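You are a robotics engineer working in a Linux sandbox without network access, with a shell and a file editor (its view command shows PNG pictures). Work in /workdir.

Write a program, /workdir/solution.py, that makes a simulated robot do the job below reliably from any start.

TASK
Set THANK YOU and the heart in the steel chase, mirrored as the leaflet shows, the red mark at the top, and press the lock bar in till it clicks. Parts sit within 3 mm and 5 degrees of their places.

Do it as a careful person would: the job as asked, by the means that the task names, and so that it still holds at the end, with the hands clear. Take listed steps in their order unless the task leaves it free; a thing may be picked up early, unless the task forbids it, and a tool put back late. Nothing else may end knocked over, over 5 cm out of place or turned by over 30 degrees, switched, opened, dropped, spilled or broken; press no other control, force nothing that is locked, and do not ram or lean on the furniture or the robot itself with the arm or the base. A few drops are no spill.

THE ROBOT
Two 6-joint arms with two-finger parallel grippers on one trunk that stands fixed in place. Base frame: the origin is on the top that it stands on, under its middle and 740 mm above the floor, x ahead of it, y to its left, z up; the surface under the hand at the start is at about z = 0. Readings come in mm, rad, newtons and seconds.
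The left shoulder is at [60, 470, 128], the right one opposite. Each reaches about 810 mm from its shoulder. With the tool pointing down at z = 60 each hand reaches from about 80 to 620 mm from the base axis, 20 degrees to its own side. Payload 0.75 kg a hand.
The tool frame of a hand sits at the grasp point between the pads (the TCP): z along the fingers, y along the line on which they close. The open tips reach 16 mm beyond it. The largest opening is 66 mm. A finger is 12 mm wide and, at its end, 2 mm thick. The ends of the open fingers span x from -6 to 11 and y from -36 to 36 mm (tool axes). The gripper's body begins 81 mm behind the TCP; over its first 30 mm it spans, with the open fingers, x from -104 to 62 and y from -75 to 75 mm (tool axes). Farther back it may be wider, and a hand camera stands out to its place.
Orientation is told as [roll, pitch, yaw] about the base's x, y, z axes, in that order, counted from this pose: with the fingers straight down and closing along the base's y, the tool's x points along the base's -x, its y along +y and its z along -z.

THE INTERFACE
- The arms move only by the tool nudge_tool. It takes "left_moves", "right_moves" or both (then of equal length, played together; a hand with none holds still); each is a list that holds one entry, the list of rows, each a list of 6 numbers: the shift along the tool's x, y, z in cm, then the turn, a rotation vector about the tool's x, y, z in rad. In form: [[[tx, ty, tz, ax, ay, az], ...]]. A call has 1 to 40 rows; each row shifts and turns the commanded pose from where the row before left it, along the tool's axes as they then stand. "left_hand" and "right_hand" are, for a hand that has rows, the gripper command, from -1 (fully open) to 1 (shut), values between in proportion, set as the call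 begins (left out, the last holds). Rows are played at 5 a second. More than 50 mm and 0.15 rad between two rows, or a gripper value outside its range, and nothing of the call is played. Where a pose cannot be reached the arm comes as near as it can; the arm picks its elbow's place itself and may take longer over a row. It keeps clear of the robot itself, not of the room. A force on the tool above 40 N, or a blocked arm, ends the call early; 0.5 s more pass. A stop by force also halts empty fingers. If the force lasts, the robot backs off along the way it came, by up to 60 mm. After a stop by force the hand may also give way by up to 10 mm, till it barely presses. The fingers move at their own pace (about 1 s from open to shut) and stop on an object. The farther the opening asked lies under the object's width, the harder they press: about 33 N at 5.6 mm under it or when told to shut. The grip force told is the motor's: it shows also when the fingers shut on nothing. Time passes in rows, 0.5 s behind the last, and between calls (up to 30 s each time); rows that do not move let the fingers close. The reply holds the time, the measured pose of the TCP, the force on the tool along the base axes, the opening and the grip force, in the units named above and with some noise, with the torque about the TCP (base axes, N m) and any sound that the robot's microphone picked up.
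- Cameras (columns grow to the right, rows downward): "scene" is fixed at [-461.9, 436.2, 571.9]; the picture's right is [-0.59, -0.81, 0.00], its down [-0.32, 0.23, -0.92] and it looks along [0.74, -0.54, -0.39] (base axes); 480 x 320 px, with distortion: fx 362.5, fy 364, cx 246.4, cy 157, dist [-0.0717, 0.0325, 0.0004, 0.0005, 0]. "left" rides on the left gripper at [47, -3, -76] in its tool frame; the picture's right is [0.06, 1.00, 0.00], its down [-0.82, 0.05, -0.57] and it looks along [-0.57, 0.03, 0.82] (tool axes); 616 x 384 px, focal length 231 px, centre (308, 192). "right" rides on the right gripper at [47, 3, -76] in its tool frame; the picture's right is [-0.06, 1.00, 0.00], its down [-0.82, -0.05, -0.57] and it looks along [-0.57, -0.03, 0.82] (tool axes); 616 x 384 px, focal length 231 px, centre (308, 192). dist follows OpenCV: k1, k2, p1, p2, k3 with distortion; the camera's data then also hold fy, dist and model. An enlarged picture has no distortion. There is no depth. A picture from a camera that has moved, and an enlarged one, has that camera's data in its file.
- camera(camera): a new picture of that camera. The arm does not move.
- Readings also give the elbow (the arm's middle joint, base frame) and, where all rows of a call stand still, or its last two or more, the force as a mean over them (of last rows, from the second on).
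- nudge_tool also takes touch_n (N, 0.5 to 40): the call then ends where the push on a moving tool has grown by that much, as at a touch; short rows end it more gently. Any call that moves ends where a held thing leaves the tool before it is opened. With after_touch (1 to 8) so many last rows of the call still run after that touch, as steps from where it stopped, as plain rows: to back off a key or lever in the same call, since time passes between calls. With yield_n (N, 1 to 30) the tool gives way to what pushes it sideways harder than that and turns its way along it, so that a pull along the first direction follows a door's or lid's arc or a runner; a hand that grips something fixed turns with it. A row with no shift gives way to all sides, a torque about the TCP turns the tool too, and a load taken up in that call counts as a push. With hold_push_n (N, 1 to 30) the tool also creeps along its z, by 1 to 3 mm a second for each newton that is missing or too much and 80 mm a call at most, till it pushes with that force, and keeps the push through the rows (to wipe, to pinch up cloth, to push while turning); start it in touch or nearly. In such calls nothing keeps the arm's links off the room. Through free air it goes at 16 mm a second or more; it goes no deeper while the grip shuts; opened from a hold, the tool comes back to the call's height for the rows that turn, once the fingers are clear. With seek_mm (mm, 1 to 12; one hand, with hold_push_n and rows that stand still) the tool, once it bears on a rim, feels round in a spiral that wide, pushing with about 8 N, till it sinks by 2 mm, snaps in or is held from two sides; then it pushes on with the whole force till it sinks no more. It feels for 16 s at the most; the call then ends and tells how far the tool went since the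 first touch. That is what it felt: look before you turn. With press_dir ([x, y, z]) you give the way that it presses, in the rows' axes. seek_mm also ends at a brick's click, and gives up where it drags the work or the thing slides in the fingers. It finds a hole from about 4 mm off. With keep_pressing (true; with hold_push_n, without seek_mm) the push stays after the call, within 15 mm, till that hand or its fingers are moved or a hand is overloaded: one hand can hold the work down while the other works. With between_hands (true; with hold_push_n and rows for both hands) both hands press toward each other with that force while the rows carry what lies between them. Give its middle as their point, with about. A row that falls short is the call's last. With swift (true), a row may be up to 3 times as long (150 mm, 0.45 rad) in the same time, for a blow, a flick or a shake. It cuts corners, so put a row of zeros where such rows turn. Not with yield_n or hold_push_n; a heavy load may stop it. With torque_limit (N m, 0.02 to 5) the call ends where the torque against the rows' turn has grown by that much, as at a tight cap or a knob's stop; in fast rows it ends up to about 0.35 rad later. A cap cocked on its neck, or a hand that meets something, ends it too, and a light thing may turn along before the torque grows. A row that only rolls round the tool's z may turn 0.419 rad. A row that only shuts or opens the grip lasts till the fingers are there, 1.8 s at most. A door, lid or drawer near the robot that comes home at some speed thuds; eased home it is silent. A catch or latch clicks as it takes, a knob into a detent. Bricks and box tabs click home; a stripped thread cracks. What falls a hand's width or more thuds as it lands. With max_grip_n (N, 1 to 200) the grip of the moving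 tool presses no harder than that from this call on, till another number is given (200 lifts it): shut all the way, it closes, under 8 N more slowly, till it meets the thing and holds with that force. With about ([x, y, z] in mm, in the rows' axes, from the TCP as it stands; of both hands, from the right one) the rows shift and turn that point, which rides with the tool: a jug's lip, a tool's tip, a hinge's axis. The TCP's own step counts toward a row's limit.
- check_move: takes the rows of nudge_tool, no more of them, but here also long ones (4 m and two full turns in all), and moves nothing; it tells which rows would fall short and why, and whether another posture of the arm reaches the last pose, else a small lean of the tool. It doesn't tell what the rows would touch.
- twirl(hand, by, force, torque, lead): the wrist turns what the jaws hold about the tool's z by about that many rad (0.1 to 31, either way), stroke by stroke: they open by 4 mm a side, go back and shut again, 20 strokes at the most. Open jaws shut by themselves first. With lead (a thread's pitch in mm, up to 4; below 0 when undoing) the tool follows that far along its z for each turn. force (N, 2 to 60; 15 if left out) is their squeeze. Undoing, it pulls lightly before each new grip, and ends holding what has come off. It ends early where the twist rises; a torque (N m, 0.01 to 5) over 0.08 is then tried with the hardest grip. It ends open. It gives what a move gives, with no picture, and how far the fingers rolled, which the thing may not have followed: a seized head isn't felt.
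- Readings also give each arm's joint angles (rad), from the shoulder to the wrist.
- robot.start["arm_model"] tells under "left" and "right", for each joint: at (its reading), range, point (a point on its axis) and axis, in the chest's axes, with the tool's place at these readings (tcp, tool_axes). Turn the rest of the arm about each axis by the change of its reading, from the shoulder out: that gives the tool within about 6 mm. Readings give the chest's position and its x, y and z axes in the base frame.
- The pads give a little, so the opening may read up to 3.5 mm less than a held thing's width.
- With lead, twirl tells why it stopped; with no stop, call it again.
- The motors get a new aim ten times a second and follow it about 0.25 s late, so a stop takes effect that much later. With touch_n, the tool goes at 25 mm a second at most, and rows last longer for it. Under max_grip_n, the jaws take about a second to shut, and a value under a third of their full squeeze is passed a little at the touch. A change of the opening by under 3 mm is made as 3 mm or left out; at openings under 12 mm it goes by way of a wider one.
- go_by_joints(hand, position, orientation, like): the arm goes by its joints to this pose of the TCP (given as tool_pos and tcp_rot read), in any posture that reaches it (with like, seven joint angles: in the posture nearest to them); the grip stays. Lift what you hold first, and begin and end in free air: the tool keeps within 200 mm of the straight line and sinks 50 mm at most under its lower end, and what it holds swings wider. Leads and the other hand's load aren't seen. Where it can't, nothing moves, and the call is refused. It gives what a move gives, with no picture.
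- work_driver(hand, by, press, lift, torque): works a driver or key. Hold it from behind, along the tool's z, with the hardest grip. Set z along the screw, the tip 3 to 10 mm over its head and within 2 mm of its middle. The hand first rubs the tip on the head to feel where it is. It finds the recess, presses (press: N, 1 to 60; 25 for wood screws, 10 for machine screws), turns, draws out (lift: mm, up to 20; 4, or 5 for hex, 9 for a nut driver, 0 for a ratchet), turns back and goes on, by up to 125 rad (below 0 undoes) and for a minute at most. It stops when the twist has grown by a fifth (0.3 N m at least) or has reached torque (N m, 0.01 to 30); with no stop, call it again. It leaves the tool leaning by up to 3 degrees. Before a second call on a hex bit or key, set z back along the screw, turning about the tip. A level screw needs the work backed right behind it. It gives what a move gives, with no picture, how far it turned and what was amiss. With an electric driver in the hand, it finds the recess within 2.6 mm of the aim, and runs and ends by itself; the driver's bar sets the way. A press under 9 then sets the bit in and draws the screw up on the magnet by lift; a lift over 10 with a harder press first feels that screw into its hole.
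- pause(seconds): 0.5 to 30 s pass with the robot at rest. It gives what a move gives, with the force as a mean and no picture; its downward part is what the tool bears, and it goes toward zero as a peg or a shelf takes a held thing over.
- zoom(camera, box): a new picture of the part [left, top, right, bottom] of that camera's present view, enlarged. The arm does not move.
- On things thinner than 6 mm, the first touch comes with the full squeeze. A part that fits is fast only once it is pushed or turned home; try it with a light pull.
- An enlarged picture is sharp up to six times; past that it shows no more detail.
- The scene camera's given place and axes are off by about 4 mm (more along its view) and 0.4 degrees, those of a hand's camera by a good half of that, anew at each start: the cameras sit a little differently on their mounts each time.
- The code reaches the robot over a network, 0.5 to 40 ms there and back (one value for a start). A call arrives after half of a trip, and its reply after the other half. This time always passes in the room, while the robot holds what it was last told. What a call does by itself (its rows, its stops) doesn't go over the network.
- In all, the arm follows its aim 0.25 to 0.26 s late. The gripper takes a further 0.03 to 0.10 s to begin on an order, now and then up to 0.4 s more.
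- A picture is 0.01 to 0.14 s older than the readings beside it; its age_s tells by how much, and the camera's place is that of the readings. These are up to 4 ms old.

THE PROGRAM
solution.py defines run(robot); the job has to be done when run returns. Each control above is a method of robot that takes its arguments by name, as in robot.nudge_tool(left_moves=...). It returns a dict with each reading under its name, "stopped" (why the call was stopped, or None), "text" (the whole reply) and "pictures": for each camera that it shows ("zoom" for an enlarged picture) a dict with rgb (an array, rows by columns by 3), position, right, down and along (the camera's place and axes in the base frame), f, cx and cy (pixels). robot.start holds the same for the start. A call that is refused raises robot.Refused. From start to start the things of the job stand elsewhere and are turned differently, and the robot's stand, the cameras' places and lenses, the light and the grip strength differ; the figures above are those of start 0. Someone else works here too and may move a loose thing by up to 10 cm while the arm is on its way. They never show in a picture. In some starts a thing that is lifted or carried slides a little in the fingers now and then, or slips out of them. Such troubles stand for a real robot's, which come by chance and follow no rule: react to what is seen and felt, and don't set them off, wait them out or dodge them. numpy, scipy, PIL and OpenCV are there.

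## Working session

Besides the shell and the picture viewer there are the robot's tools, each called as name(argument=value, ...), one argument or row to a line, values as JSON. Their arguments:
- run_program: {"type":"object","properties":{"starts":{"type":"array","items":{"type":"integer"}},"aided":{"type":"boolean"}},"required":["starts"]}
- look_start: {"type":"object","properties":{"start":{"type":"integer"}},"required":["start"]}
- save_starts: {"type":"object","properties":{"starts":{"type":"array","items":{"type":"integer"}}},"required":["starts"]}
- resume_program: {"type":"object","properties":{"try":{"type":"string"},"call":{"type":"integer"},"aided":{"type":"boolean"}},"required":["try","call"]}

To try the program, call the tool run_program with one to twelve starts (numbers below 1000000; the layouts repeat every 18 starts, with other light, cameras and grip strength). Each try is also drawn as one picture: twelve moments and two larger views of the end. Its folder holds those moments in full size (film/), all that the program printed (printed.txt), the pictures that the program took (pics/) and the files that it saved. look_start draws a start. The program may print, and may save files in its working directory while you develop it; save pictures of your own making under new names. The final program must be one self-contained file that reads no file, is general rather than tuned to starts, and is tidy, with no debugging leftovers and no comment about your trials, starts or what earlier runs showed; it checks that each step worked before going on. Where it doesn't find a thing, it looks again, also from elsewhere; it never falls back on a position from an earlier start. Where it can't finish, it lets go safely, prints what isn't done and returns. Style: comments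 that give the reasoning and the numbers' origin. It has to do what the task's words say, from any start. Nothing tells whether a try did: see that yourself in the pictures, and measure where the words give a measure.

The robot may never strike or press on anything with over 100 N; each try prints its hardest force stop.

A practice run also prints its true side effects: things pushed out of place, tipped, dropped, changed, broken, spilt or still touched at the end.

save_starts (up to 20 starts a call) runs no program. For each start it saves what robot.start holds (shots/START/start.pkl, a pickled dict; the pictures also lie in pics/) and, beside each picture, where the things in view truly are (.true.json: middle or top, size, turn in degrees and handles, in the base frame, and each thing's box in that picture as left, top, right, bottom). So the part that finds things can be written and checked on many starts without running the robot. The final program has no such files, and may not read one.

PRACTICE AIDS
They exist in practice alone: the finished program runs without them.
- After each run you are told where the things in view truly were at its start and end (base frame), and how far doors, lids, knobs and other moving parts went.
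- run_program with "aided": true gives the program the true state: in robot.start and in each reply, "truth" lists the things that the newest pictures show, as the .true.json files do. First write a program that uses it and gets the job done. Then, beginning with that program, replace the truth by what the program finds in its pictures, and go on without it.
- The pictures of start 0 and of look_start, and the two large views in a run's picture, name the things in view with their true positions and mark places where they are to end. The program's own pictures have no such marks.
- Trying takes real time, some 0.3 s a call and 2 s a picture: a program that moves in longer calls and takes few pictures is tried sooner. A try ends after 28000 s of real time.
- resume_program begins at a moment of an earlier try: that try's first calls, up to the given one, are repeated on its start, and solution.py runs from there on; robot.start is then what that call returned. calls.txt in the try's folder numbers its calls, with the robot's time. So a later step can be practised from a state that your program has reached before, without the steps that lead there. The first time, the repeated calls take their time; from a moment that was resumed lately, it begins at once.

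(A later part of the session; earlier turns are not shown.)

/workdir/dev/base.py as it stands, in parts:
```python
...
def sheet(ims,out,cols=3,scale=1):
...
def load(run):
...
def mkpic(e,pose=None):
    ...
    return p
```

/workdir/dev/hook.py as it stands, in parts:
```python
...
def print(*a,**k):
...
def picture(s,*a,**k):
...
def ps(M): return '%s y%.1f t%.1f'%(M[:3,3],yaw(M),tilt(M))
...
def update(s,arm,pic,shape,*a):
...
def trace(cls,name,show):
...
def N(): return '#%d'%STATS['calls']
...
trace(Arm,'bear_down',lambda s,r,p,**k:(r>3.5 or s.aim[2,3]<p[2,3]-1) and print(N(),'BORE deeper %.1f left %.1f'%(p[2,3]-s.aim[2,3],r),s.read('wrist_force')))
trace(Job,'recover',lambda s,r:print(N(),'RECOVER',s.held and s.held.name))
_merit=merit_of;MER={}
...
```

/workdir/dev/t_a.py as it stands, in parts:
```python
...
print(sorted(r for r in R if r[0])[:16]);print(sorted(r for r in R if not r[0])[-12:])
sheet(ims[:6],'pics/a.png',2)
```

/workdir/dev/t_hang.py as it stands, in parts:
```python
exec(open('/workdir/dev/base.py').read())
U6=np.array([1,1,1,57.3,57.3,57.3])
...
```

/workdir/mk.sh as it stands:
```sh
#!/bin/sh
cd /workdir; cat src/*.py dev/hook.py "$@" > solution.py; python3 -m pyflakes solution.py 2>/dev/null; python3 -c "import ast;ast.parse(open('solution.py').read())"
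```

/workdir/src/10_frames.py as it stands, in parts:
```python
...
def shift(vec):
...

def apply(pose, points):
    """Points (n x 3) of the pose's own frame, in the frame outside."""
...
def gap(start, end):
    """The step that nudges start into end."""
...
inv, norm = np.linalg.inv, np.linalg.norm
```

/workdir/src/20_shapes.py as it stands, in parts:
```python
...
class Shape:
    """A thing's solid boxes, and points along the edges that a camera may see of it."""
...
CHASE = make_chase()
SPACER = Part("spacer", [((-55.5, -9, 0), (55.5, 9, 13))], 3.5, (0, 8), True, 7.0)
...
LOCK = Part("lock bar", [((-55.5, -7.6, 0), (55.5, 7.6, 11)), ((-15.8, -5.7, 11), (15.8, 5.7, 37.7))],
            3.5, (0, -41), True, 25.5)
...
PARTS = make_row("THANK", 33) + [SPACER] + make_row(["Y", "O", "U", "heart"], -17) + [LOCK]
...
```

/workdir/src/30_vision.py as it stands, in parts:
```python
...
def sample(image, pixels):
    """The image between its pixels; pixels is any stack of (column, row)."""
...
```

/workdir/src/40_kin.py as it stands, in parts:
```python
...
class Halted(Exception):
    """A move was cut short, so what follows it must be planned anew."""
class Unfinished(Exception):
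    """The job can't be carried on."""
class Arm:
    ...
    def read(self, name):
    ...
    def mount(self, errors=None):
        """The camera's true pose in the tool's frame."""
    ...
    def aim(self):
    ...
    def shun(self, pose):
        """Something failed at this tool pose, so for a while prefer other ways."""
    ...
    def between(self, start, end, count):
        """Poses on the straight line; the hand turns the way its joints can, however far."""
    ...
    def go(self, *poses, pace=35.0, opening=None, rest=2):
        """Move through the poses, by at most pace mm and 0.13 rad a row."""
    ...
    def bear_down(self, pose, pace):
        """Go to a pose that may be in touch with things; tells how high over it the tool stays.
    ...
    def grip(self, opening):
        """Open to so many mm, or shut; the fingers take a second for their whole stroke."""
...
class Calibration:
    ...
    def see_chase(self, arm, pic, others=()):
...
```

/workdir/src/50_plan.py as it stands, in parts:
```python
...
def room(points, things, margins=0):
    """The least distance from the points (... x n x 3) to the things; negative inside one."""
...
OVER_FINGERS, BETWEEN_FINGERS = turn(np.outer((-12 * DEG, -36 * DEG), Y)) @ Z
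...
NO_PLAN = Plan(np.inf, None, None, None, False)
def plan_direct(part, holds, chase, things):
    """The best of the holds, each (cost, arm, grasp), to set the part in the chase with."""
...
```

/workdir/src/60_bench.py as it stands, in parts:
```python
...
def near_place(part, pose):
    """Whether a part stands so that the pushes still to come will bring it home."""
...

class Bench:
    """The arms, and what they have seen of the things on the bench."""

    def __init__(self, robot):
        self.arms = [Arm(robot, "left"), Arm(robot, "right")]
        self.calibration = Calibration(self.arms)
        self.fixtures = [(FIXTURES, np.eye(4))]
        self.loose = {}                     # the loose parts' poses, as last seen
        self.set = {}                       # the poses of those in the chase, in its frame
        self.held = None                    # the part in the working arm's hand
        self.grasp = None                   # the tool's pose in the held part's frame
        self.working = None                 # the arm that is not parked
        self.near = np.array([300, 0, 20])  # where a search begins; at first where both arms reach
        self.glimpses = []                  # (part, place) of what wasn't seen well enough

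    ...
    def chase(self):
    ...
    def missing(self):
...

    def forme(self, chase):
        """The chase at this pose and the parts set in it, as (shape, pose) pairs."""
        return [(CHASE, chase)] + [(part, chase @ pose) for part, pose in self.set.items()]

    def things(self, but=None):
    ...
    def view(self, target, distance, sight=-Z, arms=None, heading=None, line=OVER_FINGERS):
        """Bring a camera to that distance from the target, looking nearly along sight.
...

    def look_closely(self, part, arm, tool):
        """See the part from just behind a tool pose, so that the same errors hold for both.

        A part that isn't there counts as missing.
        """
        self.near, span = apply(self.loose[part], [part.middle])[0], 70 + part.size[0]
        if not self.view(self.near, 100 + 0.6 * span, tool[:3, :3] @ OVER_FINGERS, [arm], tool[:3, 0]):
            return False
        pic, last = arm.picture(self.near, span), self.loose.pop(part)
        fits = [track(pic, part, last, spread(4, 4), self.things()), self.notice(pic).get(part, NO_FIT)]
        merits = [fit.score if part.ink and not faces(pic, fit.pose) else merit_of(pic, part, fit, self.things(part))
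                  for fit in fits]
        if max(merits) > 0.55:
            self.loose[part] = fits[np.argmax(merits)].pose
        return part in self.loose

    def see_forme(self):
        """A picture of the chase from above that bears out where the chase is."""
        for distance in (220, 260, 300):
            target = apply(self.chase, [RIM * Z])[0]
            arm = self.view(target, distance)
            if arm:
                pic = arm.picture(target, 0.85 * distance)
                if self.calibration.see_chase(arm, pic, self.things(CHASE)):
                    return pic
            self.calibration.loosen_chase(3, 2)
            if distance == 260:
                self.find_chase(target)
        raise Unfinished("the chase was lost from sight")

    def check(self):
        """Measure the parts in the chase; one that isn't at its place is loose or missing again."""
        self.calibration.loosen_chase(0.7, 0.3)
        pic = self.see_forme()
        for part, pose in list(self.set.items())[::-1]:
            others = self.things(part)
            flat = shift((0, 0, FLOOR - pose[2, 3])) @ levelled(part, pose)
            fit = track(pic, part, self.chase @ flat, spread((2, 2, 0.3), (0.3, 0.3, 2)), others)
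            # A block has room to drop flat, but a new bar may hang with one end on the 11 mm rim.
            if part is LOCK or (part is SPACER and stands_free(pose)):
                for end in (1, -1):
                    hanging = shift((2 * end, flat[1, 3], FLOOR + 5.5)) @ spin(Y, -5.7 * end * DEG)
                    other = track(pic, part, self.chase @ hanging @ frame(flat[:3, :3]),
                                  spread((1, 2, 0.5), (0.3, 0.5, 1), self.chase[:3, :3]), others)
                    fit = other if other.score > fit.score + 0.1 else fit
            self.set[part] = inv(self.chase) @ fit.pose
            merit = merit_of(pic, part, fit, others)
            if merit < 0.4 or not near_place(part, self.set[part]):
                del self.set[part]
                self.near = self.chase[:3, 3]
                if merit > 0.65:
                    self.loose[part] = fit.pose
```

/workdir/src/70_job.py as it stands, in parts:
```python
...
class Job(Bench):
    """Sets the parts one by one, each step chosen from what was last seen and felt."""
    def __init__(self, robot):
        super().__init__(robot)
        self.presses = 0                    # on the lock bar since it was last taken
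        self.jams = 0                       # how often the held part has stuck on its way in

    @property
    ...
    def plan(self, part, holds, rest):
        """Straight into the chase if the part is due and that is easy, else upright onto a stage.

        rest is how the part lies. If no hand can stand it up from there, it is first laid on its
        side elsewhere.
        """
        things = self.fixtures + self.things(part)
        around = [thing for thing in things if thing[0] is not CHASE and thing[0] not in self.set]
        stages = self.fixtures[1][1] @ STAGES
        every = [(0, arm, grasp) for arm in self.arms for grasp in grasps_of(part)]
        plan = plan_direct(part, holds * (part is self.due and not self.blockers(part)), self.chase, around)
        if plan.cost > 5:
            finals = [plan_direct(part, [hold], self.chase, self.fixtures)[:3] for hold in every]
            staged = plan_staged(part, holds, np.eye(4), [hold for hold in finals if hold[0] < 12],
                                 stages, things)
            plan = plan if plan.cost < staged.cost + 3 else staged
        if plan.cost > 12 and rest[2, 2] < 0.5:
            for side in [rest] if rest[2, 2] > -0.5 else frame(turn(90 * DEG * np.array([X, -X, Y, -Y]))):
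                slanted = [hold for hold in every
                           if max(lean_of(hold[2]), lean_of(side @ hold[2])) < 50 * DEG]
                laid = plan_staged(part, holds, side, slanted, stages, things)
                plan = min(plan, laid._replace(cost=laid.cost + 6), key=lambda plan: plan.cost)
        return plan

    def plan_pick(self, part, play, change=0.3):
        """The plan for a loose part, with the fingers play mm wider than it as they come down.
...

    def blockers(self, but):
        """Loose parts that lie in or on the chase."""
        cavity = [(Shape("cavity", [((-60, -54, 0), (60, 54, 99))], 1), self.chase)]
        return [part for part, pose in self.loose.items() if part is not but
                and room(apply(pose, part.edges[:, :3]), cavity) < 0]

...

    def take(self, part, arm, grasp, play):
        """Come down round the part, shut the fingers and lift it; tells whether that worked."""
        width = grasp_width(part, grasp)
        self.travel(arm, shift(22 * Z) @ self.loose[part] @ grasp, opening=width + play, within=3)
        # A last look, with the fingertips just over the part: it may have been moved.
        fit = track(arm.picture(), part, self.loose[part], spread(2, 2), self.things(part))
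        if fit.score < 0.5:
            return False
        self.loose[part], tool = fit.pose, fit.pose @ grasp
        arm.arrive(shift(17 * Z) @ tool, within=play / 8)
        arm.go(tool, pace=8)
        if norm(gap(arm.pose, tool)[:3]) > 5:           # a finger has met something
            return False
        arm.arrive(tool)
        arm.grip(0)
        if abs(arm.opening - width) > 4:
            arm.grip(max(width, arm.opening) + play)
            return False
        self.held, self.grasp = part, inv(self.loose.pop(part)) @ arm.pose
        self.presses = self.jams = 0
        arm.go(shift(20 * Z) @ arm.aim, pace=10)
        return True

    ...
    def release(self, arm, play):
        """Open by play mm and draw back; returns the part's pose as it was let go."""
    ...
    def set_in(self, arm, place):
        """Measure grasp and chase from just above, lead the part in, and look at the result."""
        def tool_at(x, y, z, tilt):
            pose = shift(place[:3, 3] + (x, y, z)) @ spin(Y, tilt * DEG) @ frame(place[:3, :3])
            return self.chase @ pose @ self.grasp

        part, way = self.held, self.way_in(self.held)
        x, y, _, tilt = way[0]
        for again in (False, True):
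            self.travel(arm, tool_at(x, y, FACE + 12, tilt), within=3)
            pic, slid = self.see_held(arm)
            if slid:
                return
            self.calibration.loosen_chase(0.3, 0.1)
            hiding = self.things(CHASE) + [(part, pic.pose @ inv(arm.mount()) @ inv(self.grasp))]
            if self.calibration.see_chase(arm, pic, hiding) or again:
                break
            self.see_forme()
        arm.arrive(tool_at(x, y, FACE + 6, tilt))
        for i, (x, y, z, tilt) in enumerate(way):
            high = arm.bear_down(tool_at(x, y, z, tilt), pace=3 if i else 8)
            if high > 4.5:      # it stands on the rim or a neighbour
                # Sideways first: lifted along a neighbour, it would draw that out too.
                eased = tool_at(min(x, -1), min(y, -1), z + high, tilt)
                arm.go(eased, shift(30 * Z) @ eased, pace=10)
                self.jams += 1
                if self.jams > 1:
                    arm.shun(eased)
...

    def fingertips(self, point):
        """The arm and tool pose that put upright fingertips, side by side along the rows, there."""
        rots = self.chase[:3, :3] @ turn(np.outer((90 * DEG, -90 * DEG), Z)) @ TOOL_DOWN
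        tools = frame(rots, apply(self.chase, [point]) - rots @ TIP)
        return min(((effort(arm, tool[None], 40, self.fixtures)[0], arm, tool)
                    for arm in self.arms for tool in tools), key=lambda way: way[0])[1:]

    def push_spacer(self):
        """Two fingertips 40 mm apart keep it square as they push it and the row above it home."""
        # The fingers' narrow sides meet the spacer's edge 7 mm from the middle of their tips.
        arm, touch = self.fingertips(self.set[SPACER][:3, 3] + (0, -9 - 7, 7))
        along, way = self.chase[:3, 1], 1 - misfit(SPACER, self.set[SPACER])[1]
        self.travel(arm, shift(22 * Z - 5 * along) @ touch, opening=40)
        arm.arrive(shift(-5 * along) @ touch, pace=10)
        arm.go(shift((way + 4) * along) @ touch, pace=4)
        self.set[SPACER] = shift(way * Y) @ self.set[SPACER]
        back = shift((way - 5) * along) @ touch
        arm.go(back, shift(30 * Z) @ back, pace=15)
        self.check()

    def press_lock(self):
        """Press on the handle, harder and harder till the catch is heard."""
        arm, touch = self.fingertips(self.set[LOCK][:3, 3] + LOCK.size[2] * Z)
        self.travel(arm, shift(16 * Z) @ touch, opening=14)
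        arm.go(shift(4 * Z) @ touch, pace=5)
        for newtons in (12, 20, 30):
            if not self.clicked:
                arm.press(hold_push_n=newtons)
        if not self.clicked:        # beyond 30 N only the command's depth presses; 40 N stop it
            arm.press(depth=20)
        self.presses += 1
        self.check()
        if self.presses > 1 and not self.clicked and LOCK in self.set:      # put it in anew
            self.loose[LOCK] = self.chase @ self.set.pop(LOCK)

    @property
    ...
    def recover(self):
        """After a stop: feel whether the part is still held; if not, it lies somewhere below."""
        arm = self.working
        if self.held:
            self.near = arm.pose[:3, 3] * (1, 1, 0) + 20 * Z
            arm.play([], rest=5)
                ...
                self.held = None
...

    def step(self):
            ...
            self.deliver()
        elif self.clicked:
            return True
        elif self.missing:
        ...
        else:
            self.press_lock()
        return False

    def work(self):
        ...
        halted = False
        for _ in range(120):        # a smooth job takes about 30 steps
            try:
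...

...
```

run_program(
  starts=[36,39],
  aided=true,
)

```text
start 36: the program ran to its end; ended at 2516 s after 1091 calls; force stops 0; side effects: none; picture: runs/019_start36/film.png
truly, at the start (base frame, mm): letter t block middle [228.0, 280.0, 21.0], turned -17.0 degrees; letter h block middle [325.0, -214.0, 21.0], turned 38.0 degrees; letter a block middle [320.0, -376.0, 21.0], turned -26.0 degrees; letter n block middle [489.0, 164.0, 21.0], turned -165.0 degrees; letter k block middle [277.0, -178.0, 21.0], turned -9.0 degrees; letter y block middle [218.0, 104.0, 21.0], turned -93.0 degrees; letter o block middle [269.0, 127.0, 21.0], turned 78.0 degrees; letter u block middle [227.0, -275.0, 21.0], turned -4.0 degrees; heart block middle [118.0, 35.0, 12.0], turned 108.0 degrees; spacer bar middle [449.0, 52.0, 16.0], turned -45.0 degrees; lock bar middle [422.0, -225.0, 16.0], turned 16.0 degrees; steel chase middle [285.0, 0.0, 18.0], turned -90.0 degrees; wood type board middle [360.0, 0.0, 5.0], turned -90.0 degrees; wood type leaflet middle [637.0, 0.0, 133.0], turned -90.0 degrees
truly, at the end (base frame, mm): letter t block middle [320.0, -50.0, 27.0], turned -90.0 degrees; letter h block middle [320.0, -29.0, 27.0], turned -90.0 degrees; letter a block middle [320.0, -5.0, 27.0], turned -90.0 degrees; letter n block middle [320.0, 19.0, 27.0], turned 90.0 degrees; letter k block middle [320.0, 41.0, 27.0], turned -90.0 degrees; letter y block middle [270.0, -47.0, 27.0], turned -90.0 degrees; letter o block middle [241.0, 200.0, 21.0], turned -90.0 degrees; letter u block middle [228.0, -276.0, 21.0], turned -4.0 degrees; heart block middle [118.0, 35.0, 12.0], turned 108.0 degrees; spacer bar middle [294.0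, -4.0, 22.0], turned -90.0 degrees; lock bar middle [422.0, -227.0, 16.0], turned 16.0 degrees; coin dish middle [450.0, -760.0, 167.0], turned 0.0 degrees; steel chase middle [286.0, -3.0, 18.0], turned -90.0 degrees
Y
#304 BORE deeper 8.0 left 16.6 [-1.9, 5.2, 26.7]
#307 check 6 spacer 0.85 [ 0.1  0.3 -0.1 -0.   0.  -0. ] MISSING ['Y']
   FAULT stop O onto Y
#353 BORE deeper 8.0 left 17.6 [-2.1, 4.8, 26.1]
#356 check 6 spacer 0.83 [ 0.4  1.  -0.1  0.   0.   0.4] MISSING ['Y']
   FAULT stop O onto Y
#401 BORE deeper 8.0 left 18.2 [-2.9, 6.4, 26.4]
#404 check 6 spacer 1.03 [ 0.5  0.  -0.2 -0.   0.  -0.2] MISSING ['Y']
   FAULT stop O onto Y
#448 BORE deeper 8.0 left 16.1 [-2.4, 7.0, 25.8]
#451 check 6 spacer 0.86 [ 0.5  0.5 -0.1 -0.   0.   0.2] MISSING ['Y']
   FAULT stop O onto Y
#500 BORE deeper 8.0 left 16.9 [-3.3, 4.4, 26.1]
#503 check 6 spacer 0.92 [ 0.5  0.9 -0.1 -0.   0.   0.1] MISSING ['Y']
   FAULT stop O onto Y
#551 BORE deeper 8.0 left 16.8 [-2.9, 7.9, 25.8]
#554 check 6 spacer 0.94 [ 0.5  0.9 -0.1  0.   0.   0. ] MISSING ['Y']
   FAULT stop O onto Y
#599 BORE deeper 8.0 left 17.5 [-1.4, 4.7, 26.6]
#602 check 6 spacer 0.95 [ 0.6  0.9 -0.1  0.1  0.   0. ] MISSING ['Y']
   FAULT stop O onto Y
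#652 BORE deeper 8.0 left 16.6 [-2.6, 8.0, 25.5]
#655 check 6 spacer 0.95 [ 0.5  0.8 -0.1  0.1  0.   0. ] MISSING ['Y']
   FAULT stop O onto Y
#705 BORE deeper 8.0 left 16.8 [-3.3, 8.9, 25.5]
#708 check 6 spacer 0.93 [ 0.5  0.9 -0.1  0.1  0.   0. ] MISSING ['Y']
   FAULT stop O onto Y
#753 BORE deeper 8.0 left 17.4 [-1.0, 3.9, 26.8]
#756 check 6 spacer 0.96 [ 0.5  0.8 -0.1  0.   0.   0.1] MISSING ['Y']
   FAULT stop O onto Y
#804 BORE deeper 8.0 left 16.9 [-1.8, 4.0, 26.6]
#807 check 6 spacer 0.95 [ 0.5  0.8 -0.1  0.   0.   0.1] MISSING ['Y']
   FAULT stop O onto Y
#854 BORE deeper 8.0 left 18.5 [-2.0, 5.4, 25.9]
#857 check 6 spacer 0.96 [ 0.5  0.9 -0.1  0.   0.   0. ] MISSING ['Y']
   FAULT stop O onto Y
#906 BORE deeper 8.0 left 18.2 [-1.9, 5.1, 26.8]
#909 check 6 spacer 0.94 [ 0.5  0.9 -0.1  0.1  0.   0. ] MISSING ['Y']
   FAULT stop O onto Y
#956 BORE deeper 8.0 left 17.9 [-2.9, 5.9, 27.3]
#959 check 6 spacer 0.95 [ 0.5  0.9 -0.1  0.   0.  -0. ] MISSING ['Y']
   FAULT stop O onto Y
#1006 BORE deeper 8.0 left 18.1 [-2.2, 7.5, 24.0]
#1009 check 6 spacer 0.99 [ 0.5  0.4 -0.2  0.   0.   0. ] MISSING ['Y']
   FAULT stop O onto Y
#1057 BORE deeper 8.0 left 18.9 [-1.4, 4.9, 26.1]
#1060 check 6 spacer 1.03 [ 0.5  0.2 -0.1  0.   0.   0. ] MISSING ['Y']
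Stopped: too many attempts
Not done: the O isn't seen at its place; the U isn't seen at its place; the heart isn't seen at its place; the lock bar isn't seen at its place; the lock bar hasn't clicked
{'calls': 1091, 'pics': 232}

start 39: the program ran to its end; ended at 618 s after 233 calls; force stops 0; side effects: none; picture: runs/019_start39/film.png
truly, at the start (base frame, mm): letter h block middle [493.0, -2.0, 21.0], turned -174.0 degrees; letter a block middle [185.0, -332.0, 21.0], turned 88.0 degrees; letter n block middle [455.0, 55.0, 21.0], turned 156.0 degrees; letter k block middle [137.0, 142.0, 12.0], turned 120.0 degrees; letter y block middle [284.0, 232.0, 21.0], turned 91.0 degrees; letter o block middle [191.0, 88.0, 21.0], turned 172.0 degrees; letter u block middle [103.0, 14.0, 12.0], turned 93.0 degrees; heart block middle [118.0, -229.0, 12.0], turned 159.0 degrees; spacer bar middle [414.0, 215.0, 16.0], turned -179.0 degrees; lock bar middle [495.0, -161.0, 16.0], turned 127.0 degrees; steel chase middle [285.0, 0.0, 18.0], turned -90.0 degrees; wood type board middle [360.0, 0.0, 5.0], turned -90.0 degrees; wood type leaflet middle [637.0, 0.0, 133.0], turned -90.0 degrees
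truly, at the end (base frame, mm): letter t block middle [319.0, -47.0, 27.0], turned -90.0 degrees; letter h block middle [319.0, -26.0, 27.0], turned -90.0 degrees; letter a block middle [319.0, -3.0, 27.0], turned -90.0 degrees; letter n block middle [319.0, 22.0, 27.0], turned 90.0 degrees; letter k block middle [304.0, 133.0, 21.0], turned 90.0 degrees; letter y block middle [284.0, 232.0, 21.0], turned 91.0 degrees; letter o block middle [191.0, 88.0, 21.0], turned 172.0 degrees; letter u block middle [103.0, 14.0, 12.0], turned 93.0 degrees; heart block middle [118.0, -229.0, 12.0], turned 159.0 degrees; spacer bar middle [414.0, 215.0, 16.0], turned -179.0 degrees; lock bar middle [495.0, -161.0, 16.0], turned 127.0 degrees; squishy toy middle [300.0, -741.0, 186.0]; coin dish middle [450.0, -760.0, 167.0], turned 0.0 degrees; steel chase middle [285.0, 0.0, 18.0], turned -90.0 degrees
#99 inspected [155.7 219.5   7.5] []
#99 inspected [ 500.9 -168.5   29.1] []
#99 inspected [571.9 130.    5.5] []
#99 inspected [192.4   6.9  17.7] []
   FAULT stop K onto N
#219 BORE deeper 6.4 left 6.3 [0.9, 3.2, 19.2]
#222 check 3 A 0.90 [0.7 0.9 0.8] MISSING ['N']
Stopped: no hand can take the N from where it lies
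Not done: the N isn't seen at its place; the K isn't seen at its place; the spacer isn't seen at its place; the Y isn't seen at its place; the O isn't seen at its place; the U isn't seen at its place; the heart isn't see
{'calls': 233, 'pics': 66}
```

```bash
cd /workdir && grep -v "aim \[" runs/019_start36/trace.txt | sed -n '/FAULT/,$p' | cut -c1-200 | head -60; echo ======; grep -v "aim \[" runs/019_start39/trace.txt | sed -n '/FAULT/,$p' | cut -c1-200 | head -20; python3 - <<'E'
exec(open('/workdir/dev/base.py').read())
ims=[]
for run,ns in (('019_start36',(307,356)),('019_start39',range(222,240))):
  for e in load(run):
    if e['kind']=='pic' and e['n'] in ns:
        p=mkpic(e);im=p.rgb.copy();cv2.putText(im,str(e['n']),(5,375),0,0.7,(255,255,255),2);ims.append(im)
        t=e['truth'];print(e['n'],{k:(v['centre'],v['yaw'],v['tilt']) for k,v in t.items() if k in('letter n block','letter y block')})
sheet(ims[:4],'pics/a.png',2)
E
```

```text
   FAULT stop K onto N
#173 held 0.94/246 tip [-1.2 -0.  14.6] lean 12.2 cl [0.01, 1.0, -0.01] moved [-0.3  0.8 -0.2  2.9 -0.3  0.2] 
#177 BORE deeper 7.2 left 6.7 [4.2, 10.3, 16.7]
#180 check 2 N 1.03 [-0.5  0.9 -0.3] MISSING ['T', 'H']
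#180 plan K 0.9 right stage [ 243.7 -132.9    8.6] y91.1 t0.0 tip [-1.2 -0.  14.6] lean 12.2 cl [0.01, 1.0, -0.01]
#182 held 0.96/246 tip [-1.   0.  14.4] lean 12.1 cl [0.0, 1.0, -0.0] moved [ 0.1 -0.2  0.2 -0.1 -0.  -0.1] 
#183 release K miss [-1.1  0.7 -0.3  0.   0.  -0.1] F [0.5, 0.8, 2.7]
#187 located O[267, 128, 17] t0 Y[218, 103, 18] t0 sp[451, 53, 15] t0 he[120, 38, 10] t0 lo[423, -225, 16] t93 U[229, -275, 17] t10 K[243, -132, 20] t0 T[319, -47, 23] t0 H[318, -26, 26] t0
#187 plan H 0.2 right stage [ 303.7 -131.7    8.6] y-88.9 t0.0 tip [ 0.   0.  14.5] lean 0.0 cl [-0.0, -1.0, -0.0]
#189 close H True [318.3 -25.1  25.6] y-89.9 t3.0 TRUE [319.0, -26.0, 27.0] y-90 t0
#189 plan T 0.0 right final tip [ 0.   0.  14.5] lean 0.0 cl [-0.0, -1.0, -0.0]
#191 close T True [317.9 -46.1  26.1] y-89.5 t1.5 TRUE [319.0, -47.0, 27.0] y-90 t0
#191 plan K 0.8 right final tip [ 0.   0.  15.8] lean 15.0 cl [0.0, 1.0, 0.0]
#193 close K True [ 242.1 -132.4   20.3] y90.8 t1.3 TRUE [243.0, -132.0, 21.0] y90 t0
#201 take ('K', 'tip [-0.7 -0.9 16.4] lean 14.8 cl [0.0, 1.0, -0.0]') 31.0 last fit 0.89 [-0.2  0.8 -0.8  1.1 -0.3 -0.2]
#204 held 0.95/253 tip [ 0.3 -0.  15.9] lean 14.4 cl [0.0, 1.0, -0.01] moved [-0.8  1.2  0.5  0.5 -0.3  0.1] 
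#211 release K miss [-2.3  1.8  0.7  0.4  0.3  0.2] F [-4.2, -5.1, 0.5]
#215 check 5 K 0.91 [ 0.7 -0.3 -0.1] 
#215 plan spacer 0.9 left final tip [0.  0.  8.3] lean 15.0 cl [-0.0, -1.0, -0.0]
#218 close spacer True [447.   51.7  16.5] y135.6 t1.2 TRUE [449.0, 52.0, 16.0] y-45 t0
#225 take ('spacer', 'tip [ 0.9 -0.   7.6] lean 15.1 cl [0.0, -1.0, -0.0]') 17.0 last fit 1.00 [ 0.3  0.7  0.2 -0.   0.2  0.1]
   FAULT stop spacer hangs
#227 held 1.00/213 tip [ 1.4 -0.1  7.4] lean 15.0 cl [0.0, -1.0, 0.0] moved [-0.1 -0.4  0.2 -0.1  0.3 -0.1] 
 #227 cal left chase True 0.59/339 innov [ 0.8  0.1  0.2 -0.  -0.1  0. ] chase [283.4  -0.2   9. ] y-89.6 t0.0
#232 release spacer miss [ 1.7 -0.6  2.1  0.1  0.1  0.3] F [0.3, -1.5, 1.7]
#236 check 5 K 0.95 [ 0.8 -0.3  0.1] 
#236 plan spacer inf
#236 plan spacer 1.9 right final tip [0.  0.  7.7] lean 7.5 cl [0.0, 1.0, 0.0]
#239 close spacer True [280.5  -4.   27.8] y90.6 t0.2 TRUE [282.0, -4.0, 27.0] y-90 t6
#250 take ('spacer', 'tip [ 0.8 -0.3  7.7] lean 0.1 cl [0.0, 1.0, 0.0]') 17.0 last fit 0.99 [ 0.  -2.  -0.8 -3.3 -0.2 -0.2]
#252 held 1.00/206 tip [ 0.2 -0.1  6.8] lean 2.2 cl [-0.0, 1.0, -0.0] moved [ 0.2  0.2  1.  -2.3  0.2 -0.1] 
#258 release spacer miss [ 0.   0.1  1.4  0.5 -0.1  0. ] F [-4.4, -7.1, 1.5]
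#262 check 6 spacer 1.20 [  0.4 -13.6  -0.2   0.   -0.1   0. ] 
#268 check 6 spacer 1.11 [ 0.5  0.7 -0.1 -0.  -0.  -0.1] 
#268 plan Y 0.8 left final tip [ 0.   0.  15.8] lean 15.0 cl [0.0, 1.0, 0.0]
#271 close Y True [215.9 104.   19. ] y-92.6 t0.6 TRUE [218.0, 104.0, 21.0] y-93 t0
#278 take ('Y', 'tip [-0.3  0.2 14.6] lean 14.9 cl [0.0, 1.0, -0.0]') 31.0 last fit 0.99 [ 0.1  0.5  0.7 -0.1 -0.2  0.1]
#280 held 0.87/211 tip [-1.2  0.2 15. ] lean 15.1 cl [0.01, 1.0, -0.0] moved [ 0.  -0.9 -0.4  0.2 -0.2  0.3] 
#284 release Y miss [-2.1  0.7  0.9  0.2  0.2  0.3] F [-0.7, 0.1, 6.3]
#288 check 7 Y 1.11 [ 1.   0.2 -0.1] 
#288 plan O 0.1 left final tip [ 0.   0.  15.2] lean 7.5 cl [-0.0, -1.0, -0.0]
#290 close O True [266.9 126.6  20.1] y78.3 t0.7 TRUE [269.0, 127.0, 21.0] y78 t0
#297 take ('O', 'tip [-0.5  0.4 14.2] lean 7.8 cl [-0.0, 1.0, -0.0]') 31.0 last fit 0.96 [-0.1 -0.   0.1  0.7  0.1 -0.2]
   FAULT stop O onto Y
#299 held 0.94/262 tip [-1.7  0.1 14.3] lean 7.8 cl [-0.0, 1.0, -0.01] moved [ 0.4 -1.2 -0.1  0.  -0.1  0. ] 
#304 BORE deeper 8.0 left 16.6 [-1.9, 5.2, 26.7]
#307 check 6 spacer 0.85 [ 0.1  0.3 -0.1 -0.   0.  -0. ] MISSING ['Y']
#307 plan O 0.2 left stage [237.3 200.4   8.6] y-88.9 t0.0 tip [-1.7  0.1 14.3] lean 7.8 cl [-0.0, 1.0, -0.01]
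#309 held 0.94/258 tip [-1.1  0.2 11.9] lean 5.2 cl [0.0, 1.0, -0.01] moved [ 0.   0.1  2.4 -2.6 -0.6  0.1] 
#310 release O miss [ 1.  -0.9  0.4 -0.1 -0.   0.3] F [-0.4, -0.8, 2.0]
#314 located he[120, 38, 10] t0 lo[423, -225, 16] t93 U[229, -275, 17] t10 O[238, 200, 22] t0 Y[265, -37, 24] t0
#314 plan Y 4.3 right final tip [ 0.   0.  14.5] lean 0.0 cl [-0.0, -1.0, -0.0]
#317 close Y True [265.5 -35.   25.2] y-89.3 t0.4 TRUE [267.0, -35.0, 27.0] y-90 t0
#325 take ('Y', 'tip [-0.1 -0.8 14.4] lean 0.3 cl [0.0, -1.0, 0.0]') 31.0 last fit 1.00 [ 0.1 -0.1  0.4 -0.4  0.  -0.1]
#327 held 0.98/222 tip [-0.8  0.1 14.1] lean 0.3 cl [0.0, -1.0, 0.01] moved [-0.9 -0.8  0.3 -0.3 -0.1  0.2] 
#332 release Y miss [-1.3  1.   0.9  0.4 -0.  -0. ] F [-1.4, -1.5, 3.1]
#336 check 7 Y 1.12 [ 1.   0.6 -0.3] 
#336 plan O 0.4 left final tip [ 0.   0.  15.2] lean 7.5 cl [0.0, 1.0, 0.0]
#339 close O True [238.4 200.   20.1] y90.4 t0.3 TRUE [241.0, 200.0, 21.0] y-90 t0
#346 take ('O', 'tip [-1.3  0.8 14.7] lean 7.6 cl [-0.0, -1.0, 0.0]') 31.0 last fit 0.98 [ 0.2  0.1  0.3 -0.1 -0.2  0.1]
======
   FAULT stop K onto N
#216 held 0.88/243 tip [-0.8 -0.4 14.1] lean 6.4 cl [-0.0, -1.0, 0.0] moved [ 0.6 -1.1  0.6 -1.2 -0.1  0.2] 
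#219 BORE deeper 6.4 left 6.3 [0.9, 3.2, 19.2]
#222 check 3 A 0.90 [0.7 0.9 0.8] MISSING ['N']
#222 plan K 0.0 left stage [304.5 131.4   8.7] y89.1 t0.0 tip [-0.8 -0.4 14.1] lean 6.4 cl [-0.0, -1.0, 0.0]
#224 held 0.94/244 tip [-0.6 -0.2 14.1] lean 6.9 cl [-0.0, -1.0, -0.0] moved [ 0.2 -0.3  0.  -0.5 -0.2  0.1] 
#228 release K miss [-0.3 -0.2  0.1 -0.1  0.1  0.1] F [3.4, -6.9, -1.4]
#232 located O[190, 86, 19] t0 U[106, 11, 8] t0 Y[285, 230, 21] t0 sp[415, 215, 15] t0 he[114, -225, 8] t0 lo[494, -169, 17] t93 K[307, 132, 20] t0 N[320, 20, 21] t0
#232 plan N inf
Stopped: no hand can take the N from where it lies
Not done: the N isn't seen at its place; the K isn't seen at its place; the spacer isn't seen at its place; the Y isn't seen at its place; the O isn't seen at its place; the U isn't seen at its place;
{'calls': 233, 'pics': 66}
307 {'letter n block': ([319.0, 21.0, 27.0], 90.0, 0), 'letter y block': ([267.0, -35.0, 27.0], -90.0, 0)}
356 {'letter n block': ([319.0, 21.0, 27.0], 90.0, 0), 'letter y block': ([267.0, -34.0, 27.0], -90.0, 0)}
222 {'letter n block': ([319.0, 22.0, 27.0], 90.0, 0), 'letter y block': ([284.0, 232.0, 21.0], 91.0, 0)}
224 {'letter n block': ([319.0, 22.0, 27.0], 90.0, 0), 'letter y block': ([284.0, 232.0, 21.0], 91.0, 0)}
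232 {'letter n block': ([319.0, 22.0, 27.0], 90.0, 0), 'letter y block': ([284.0, 232.0, 21.0], 91.0, 0)}
```

View /workdir/pics/a.png

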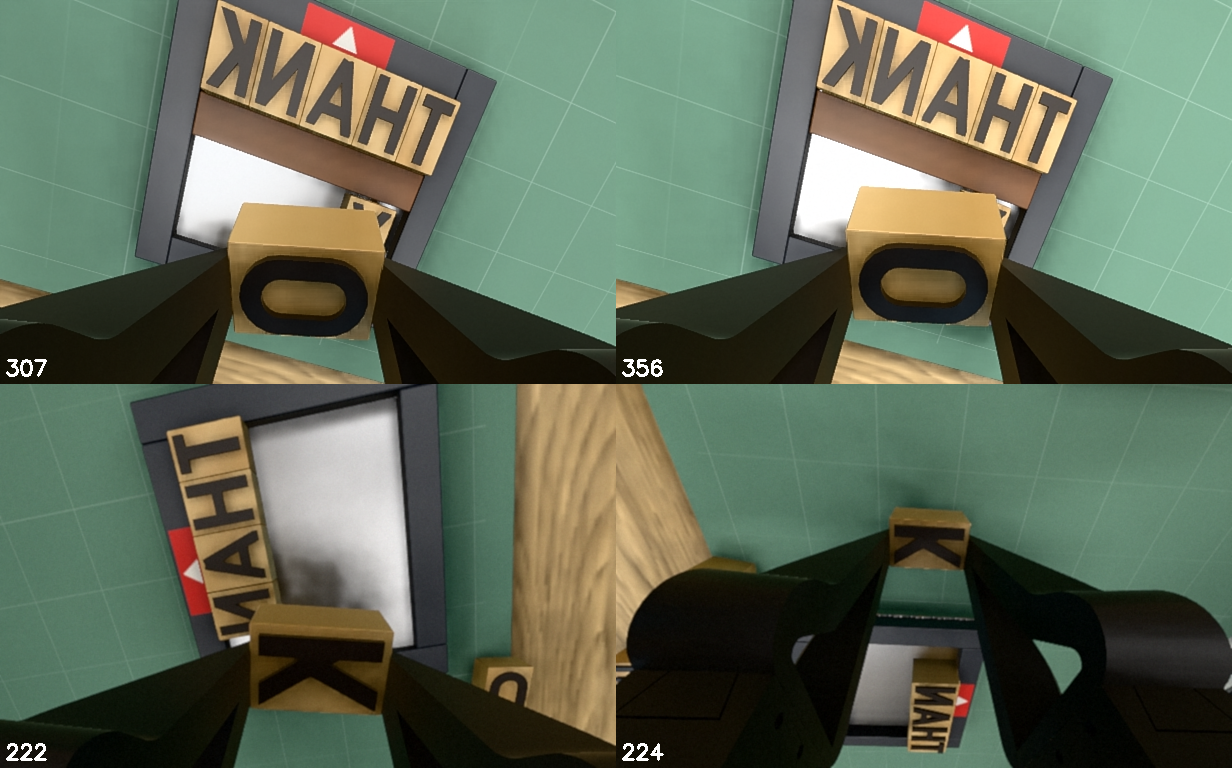

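```bash
cd /workdir && for r in 014_start15 015_start25 018_start18; do echo == $r; grep -v "aim \[" runs/$r/trace.txt | grep -B5 -A6 "left the tool" | cut -c1-190; n=$(grep "left the tool" runs/$r/trace.txt | head -1 | sed 's/ *\[\([0-9]*\).*/\1/'); sed -n "$((n-3)),$((n+1))p" runs/$r/calls.txt; done; grep -c SLID runs/01[2-9]*/trace.txt | grep -v ":0"
```

```text
== 014_start15
 #306 cal right chase True 0.62/279 innov [ 0.1 -0.2 -0.3 -0.   0.  -0.1] chase [282.1 -49.6   8.3] y-90.5 t0.0
#313 release heart miss [-2.4  2.2  1.5  0.  -0.  -0. ] F [-1.5, -2.8, 4.4]
#317 check 10 heart 0.89 [0.4 0.9 0.1] 
#317 plan lock bar 10.0 right stage [ 233.3 -249.    10.8] y59.5 t16.0 tip [ 0.   1.8 25.1] lean 67.5 cl [-1.0, -0.0, -0.0]
#319 close lock bar True [ 436.7 -169.8   14.7] y111.0 t94.9 TRUE [440.0, -172.0, 16.0] y112 t94
   [327 nudge_tool] ['stopped in row 5 (right hand): the held thing left the tool; the commanded pose is now the measured one']
#331 check 10 heart 0.95 [ 0.3  0.7 -0.2] MISSING ['lock bar']
#331 RECOVER None
#333 located lo[441, -167, 14] t93
#333 plan lock bar 8.7 right stage [ 353.8 -183.4   17.4] y-159.8 t94.0 tip [ 0.   2.  24.1] lean 97.5 cl [1.0, 0.0, 0.0]
#335 close lock bar True [ 441.3 -167.2   15.7] y110.6 t94.3 TRUE [445.0, -170.0, 16.0] y111 t94
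#335 plan lock bar 8.7 right stage [ 353.8 -183.4   17.4] y-159.9 t94.0 tip [ 0.   2.  24.1] lean 97.5 cl [1.0, 0.0, 0.0]
324 782.6 s nudge_tool
325 783.7 s nudge_tool
326 786.0 s nudge_tool
327 787.9 s nudge_tool
328 788.7 s go_by_joints
== 015_start25
#316 plan lock bar 4.3 right stage [ 243.7 -197.3    9.6] y120.4 t8.0 tip [ 0.   1.4 25.8] lean 45.0 cl [-1.0, -0.0, -0.0]
#318 close lock bar True [ 413.  -129.9   17.6] y-17.8 t90.7 TRUE [407.0, -134.0, 16.0] y-17 t94
#318 plan lock bar 4.5 right stage [241.7 136.    9.5] y150.4 t8.0 tip [ 0.   1.6 25.6] lean 52.5 cl [1.0, 0.0, 0.0]
#325 take ('lock bar', 'tip [ 0.9  1.5 26. ] lean 52.5 cl [1.0, 0.0, -0.0]') 31.2 last fit 0.68 [-0.4 -2.3 -0.2  0.4 -0.3  0.7]
#325 plan lock bar 2.9 right stage [241.7 136.    9.5] y150.3 t8.0 tip [ 0.9  1.5 26. ] lean 52.5 cl [1.0, 0.0, -0.0]
   [326 nudge_tool] ['stopped in row 4 (right hand): the held thing left the tool; the commanded pose is now the measured one']
#330 check 10 heart 0.91 [-0.1  0.8  0.4] MISSING ['lock bar']
#330 RECOVER None
#332 located lo[407, -142, 16] t93
#332 plan lock bar 4.7 right stage [301.7 136.4   9.5] y150.4 t8.0 tip [ 0.   1.6 25.6] lean 52.5 cl [1.0, 0.0, 0.0]
#334 close lock bar True [ 408.1 -142.3   16.4] y-17.8 t90.2 TRUE [403.0, -145.0, 16.0] y-17 t94
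#341 take ('lock bar', 'tip [ 0.5  0.8 25.7] lean 52.7 cl [1.0, 0.0, -0.0]') 31.2 last fit 0.70 [-0.3 -0.7  1.   1.3  0.1  0.4]
323 752.5 s nudge_tool
324 754.6 s nudge_tool
325 756.2 s nudge_tool
326 758.1 s nudge_tool
327 758.9 s go_by_joints
== 018_start18
#308 release heart miss [-2.8  0.4  2.2  0.1  0.  -0.4] F [-3.1, 5.5, 8.1]
#312 check 10 heart 0.92 [ 0.2 -0.9  0. ] 
#312 plan lock bar 5.0 right stage [ 238.9 -201.1    9.9] y-89.6 t8.0 tip [ 0.   1.6 25.6] lean 52.5 cl [-1.0, -0.0, -0.0]
#315 close lock bar True [ 420.3 -222.2   16.3] y17.0 t92.5 TRUE [422.0, -225.0, 16.0] y16 t94
#322 take ('lock bar', 'tip [-0.2  0.4 25.4] lean 52.3 cl [-1.0, -0.01, 0.0]') 31.4 last fit 0.81 [ 0.6 -0.8  0.4  0.2 -0.4 -0.5]
   [323 nudge_tool] ['stopped in row 31 (right hand): the held thing left the tool; the commanded pose is now the measured one']
#327 check 10 heart 0.91 [-0.  -0.8 -0.2] MISSING ['lock bar']
#327 RECOVER None
#329 located lo[279, -197, 15] t88
#329 plan lock bar 4.6 right stage [ 358.4 -133.5    9.9] y-119.6 t8.0 tip [ 0.   1.7 25.4] lean 60.0 cl [1.0, 0.0, 0.0]
#331 close lock bar True [ 277.5 -197.3   15. ] y92.9 t93.5 TRUE [279.0, -198.0, 16.0] y-87 t94
#339 take ('lock bar', 'tip [ 0.1  2.5 25.8] lean 52.7 cl [1.0, 0.0, -0.0]') 31.4 last fit 0.80 [ 0.3  0.4  1.3 -0.4 -0.7  0.2]
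320 784.5 s nudge_tool
321 786.6 s nudge_tool
322 788.2 s nudge_tool
323 795.0 s nudge_tool
324 795.8 s go_by_joints
runs/014_start12/trace.txt:1
runs/015_start24/trace.txt:1
```

```bash
cd /workdir && python3 - <<'E'
s=open('src/70_job.py').read()
def rep(a,b,cnt=1):
    global s
    assert s.count(a)>=1,a
    s=s.replace(a,b)
rep('''        self.presses = 0                    # on the lock bar since it was last taken
        self.jams = 0                       # how often the held part has stuck on its way in
''','''        self.presses = 0                    # on the lock bar since it was last taken
        self.evicted = []                   # parts that have to come out of their places again
''')
rep('''        plan = plan_direct(part, holds * (part is self.due and not self.blockers(part)), self.chase, around)
''','''        ready = part is self.due and not self.touched and set(self.blockers()) <= {part}
        plan = plan_direct(part, holds if ready else [], self.chase, around)
''')
a=s.index("    def blockers(self, but):");b=s.index("    def take(self")
s=s[:a]+'''    def blockers(self):
        """Loose parts that lie in or on the chase."""
        cavity = [(Shape("cavity", [((-60, -54, 0), (60, 54, 99))], 1), self.chase)]
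        return [part for part, pose in self.loose.items()
                if room(apply(pose, part.edges[:, :3]), cavity) < 0]

    def choose(self):
        """The part to take next, with its plan and the fingers' play.

        That is the part that is due, unless another lies in the chase or hems it in.
        """
        parts = self.blockers() or [self.due]
        for part in parts + neighbours(self.loose[parts[0]], self.loose, 110)[1:]:
            for play in (14, 7):
                plan = self.plan_pick(part, play)
                if plan.arm:
                    return part, plan, play
        return parts[0], NO_PLAN, 7

    def evict(self, part):
        self.loose[part] = self.chase @ self.set.pop(part)
        self.evicted.append(part)

    def make_room(self, part):
        """Have the nearest block or the lock bar taken out; the spacer offers no hold once home."""
        near = [other for other in neighbours(inv(self.chase) @ self.loose[part], self.set, 60)
                if other is not SPACER]
        if not near:
            raise Unfinished(f"no hand can take the {part.name} from where it lies")
        self.evict(near[0])

    def pick(self):
        """Take the next part, unless a closer look shows that it has to be planned anew."""
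        part, plan, play = self.choose()
        arm = plan.arm
        aimed = self.loose[part] @ plan.grasp if arm else None
        if not self.look_closely(part, arm, aimed):
            if arm and part in self.loose:
                arm.shun(aimed)
        elif near_place(part, inv(self.chase) @ self.loose[part]) and part not in self.evicted:
            self.set[part], self.touched = inv(self.chase) @ self.loose.pop(part), True
        else:
            plan = self.plan_pick(part, play, change=2)
            if not (arm or plan.arm):
                self.make_room(part)
            elif plan.arm is arm and norm(gap(aimed, self.loose[part] @ plan.grasp)[:3]) < 40:
                if not self.take(part, arm, plan.grasp, play):
                    arm.shun(self.loose[part] @ plan.grasp)

'''+s[b:]
rep("        self.presses = self.jams = 0\n","        self.presses, self.evicted = 0, []\n")
rep('''        """Measure grasp and chase from just above, lead the part in, and look at the result."""''','''        """Measure grasp and chase from just above, and lead the part in."""''')
a=s.index("        for i, (x, y, z, tilt) in enumerate(way):");b=s.index("    def fingertips(self")
s=s[:a]+'''        self.touched = True
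        for i, (x, y, z, tilt) in enumerate(way):
            high = arm.bear_down(tool_at(x, y, z, tilt), pace=3 if i else 8)
            if high > 4.5:      # it stands on the rim or a neighbour
                # Sideways first: lifted along a neighbour, it would draw that out too.
                eased = tool_at(min(x, -1), min(y, -1), z + high + 3, tilt)
                arm.go(eased, shift(30 * Z) @ eased, pace=10)
                arm.shun(eased)
                return
        self.set[part] = inv(self.chase) @ self.release(arm, 7)

'''+s[b:]
rep('''        self.set[SPACER] = shift(way * Y) @ self.set[SPACER]
        back = shift((way - 5) * along) @ touch
        arm.go(back, shift(30 * Z) @ back, pace=15)
        self.check()
''','''        self.set[SPACER], self.touched = shift(way * Y) @ self.set[SPACER], True
        back = shift((way - 5) * along) @ touch
        arm.go(back, shift(30 * Z) @ back, pace=15)
''')
rep('''        self.presses += 1
        self.check()
        if self.presses > 1 and not self.clicked and LOCK in self.set:      # put it in anew
            self.loose[LOCK] = self.chase @ self.set.pop(LOCK)
''','''        self.presses, self.touched = self.presses + 1, True
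''')
rep('''        arm = self.working
        if self.held:
            self.near''','''        arm, self.touched = self.working, True
        if self.held:
            self.near''')
rep('''                self.held = None
                self.check()
''','''                self.held = None
''')
rep('''        elif self.clicked:
            return True''','''        elif self.touched:
            self.check()
        elif self.clicked:
            return True''')
rep('''        else:
            self.press_lock()
        return False''','''        elif self.presses < 2:
            self.press_lock()
        else:
            self.evict(LOCK)
        return False''')
rep("range(120):        # a smooth job takes about 30 steps","range(200):        # a smooth job takes about 45 steps")
open('src/70_job.py','w').write(s)

s=open('src/60_bench.py').read()
rep('''class Bench:''','''def neighbours(pose, poses, reach):
    """Of the parts with these poses, those within reach of the pose, the nearest first."""
    distances = {part: norm(other[:3, 3] - pose[:3, 3]) for part, other in poses.items()}
    return [part for part in sorted(poses, key=distances.get) if distances[part] < reach]


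class Bench:''')
rep('''        self.held = None                    # the part''','''        self.touched = False                # whether those may have moved since they were measured
        self.held = None                    # the part''')
a=s.index("    def look_closely(");b=s.index("        pic, last = arm.picture(self.near, span)")
s=s[:a]+'''    def look_closely(self, part, arm, tool):
        """See the part from just behind an arm's tool pose, so that the same errors hold for both.

        With no arm given, either looks from above. A part that isn't there counts as missing.
        """
        self.near, span = apply(self.loose[part], [part.middle])[0], 70 + part.size[0]
        wish = (tool[:3, :3] @ OVER_FINGERS, [arm], tool[:3, 0]) if arm else ()
        arm = self.view(self.near, 100 + 0.6 * span, *wish)
        if not arm:
            return False
'''+s[b:]
rep('''        pic = self.see_forme()
        for part, pose in list''','''        pic, self.touched = self.see_forme(), False
        for part, pose in list''')
rep('''                if self.calibration.see_chase(arm, pic, self.things(CHASE)):
                    return pic
''','''                if self.calibration.see_chase(arm, pic, self.things(CHASE) + self.load(pic)):
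                    return pic
''')
rep('''    def forme(self, chase):''','''    def load(self, pic):
        """A list of the held part with its pose, if there is one, as it hides things in the picture."""
        tool = pic.pose @ inv(self.working.mount())
        return [(self.held, tool @ inv(self.grasp))] if self.held else []

    def forme(self, chase):''')
open('src/60_bench.py','w').write(s)
s=open('src/70_job.py').read()
rep('''            hiding = self.things(CHASE) + [(part, pic.pose @ inv(arm.mount()) @ inv(self.grasp))]
            if self.calibration.see_chase(arm, pic, hiding) or again:''','''            if self.calibration.see_chase(arm, pic, self.things(CHASE) + self.load(pic)) or again:''')
open('src/70_job.py','w').write(s)
s=open('dev/hook.py').read()
rep("trace(Job,'recover'","trace(Job,'evict',lambda s,r,p:print(N(),'EVICT stop',p.name))\ntrace(Job,'recover'")
open('dev/hook.py','w').write(s)
E
cat > dev/fault1.py <<'E'

# fault injection: first tries go wrong on purpose
_wi=Job.way_in;SEEN={}
def way_in(s,part):
    w=_wi(s,part)
    if SEEN.get(part.name): return w
    if part.name=='K': print('   FAULT stop K onto rim');return [(x-8,y,z,t) for x,y,z,t in w]
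    if part.name=='O': print('   FAULT stop O onto Y');return [(x+7,y,z,t) for x,y,z,t in w]
    if part is LOCK: print('   FAULT stop lock hangs');return [(-4,w[0][1],20,5.7),(-4,3,20,5.7),(-4,2,6,5.7)]
    return w
Job.way_in=way_in
_si=Job.set_in
def set_in(s,arm,place):
    p=s.held;_si(s,arm,place)
    if s.touched: SEEN[p.name]=1
Job.set_in=set_in
E
cat > dev/fault2.py <<'E'

# fault injection: parts are let go at random moments of the carry
import random
RND=random.Random();DROPS={}
_tv=Bench.travel
def travel(s,arm,goal,**k):
    if not DROPS: RND.seed(int(arm.robot.start['right_tool_pos'][0]*10));DROPS.update({p:RND.choice((0.3,0.6,0.9,1,1)) for p in RND.sample(PARTS,4)})
    if s.held and DROPS.get(s.held):
        u=DROPS[s.held];DROPS[s.held]=0
        mid=arm.between(arm.aim,goal,10)[int(u*10)-1];mid[2,3]=max(arm.aim[2,3],goal[2,3])+(0 if u==1 else 15)
        _tv(s,arm,mid,within=5)
        print(N(),'FAULT stop drop',s.held.name,u,ps(arm.pose@inv(s.grasp)))
        arm.grip(arm.opening+8);arm.grip(0);raise Halted('dev drop')
    _tv(s,arm,goal,**k)
Bench.travel=travel
E
./mk.sh dev/fault1.py
```

```text
(no output)
```

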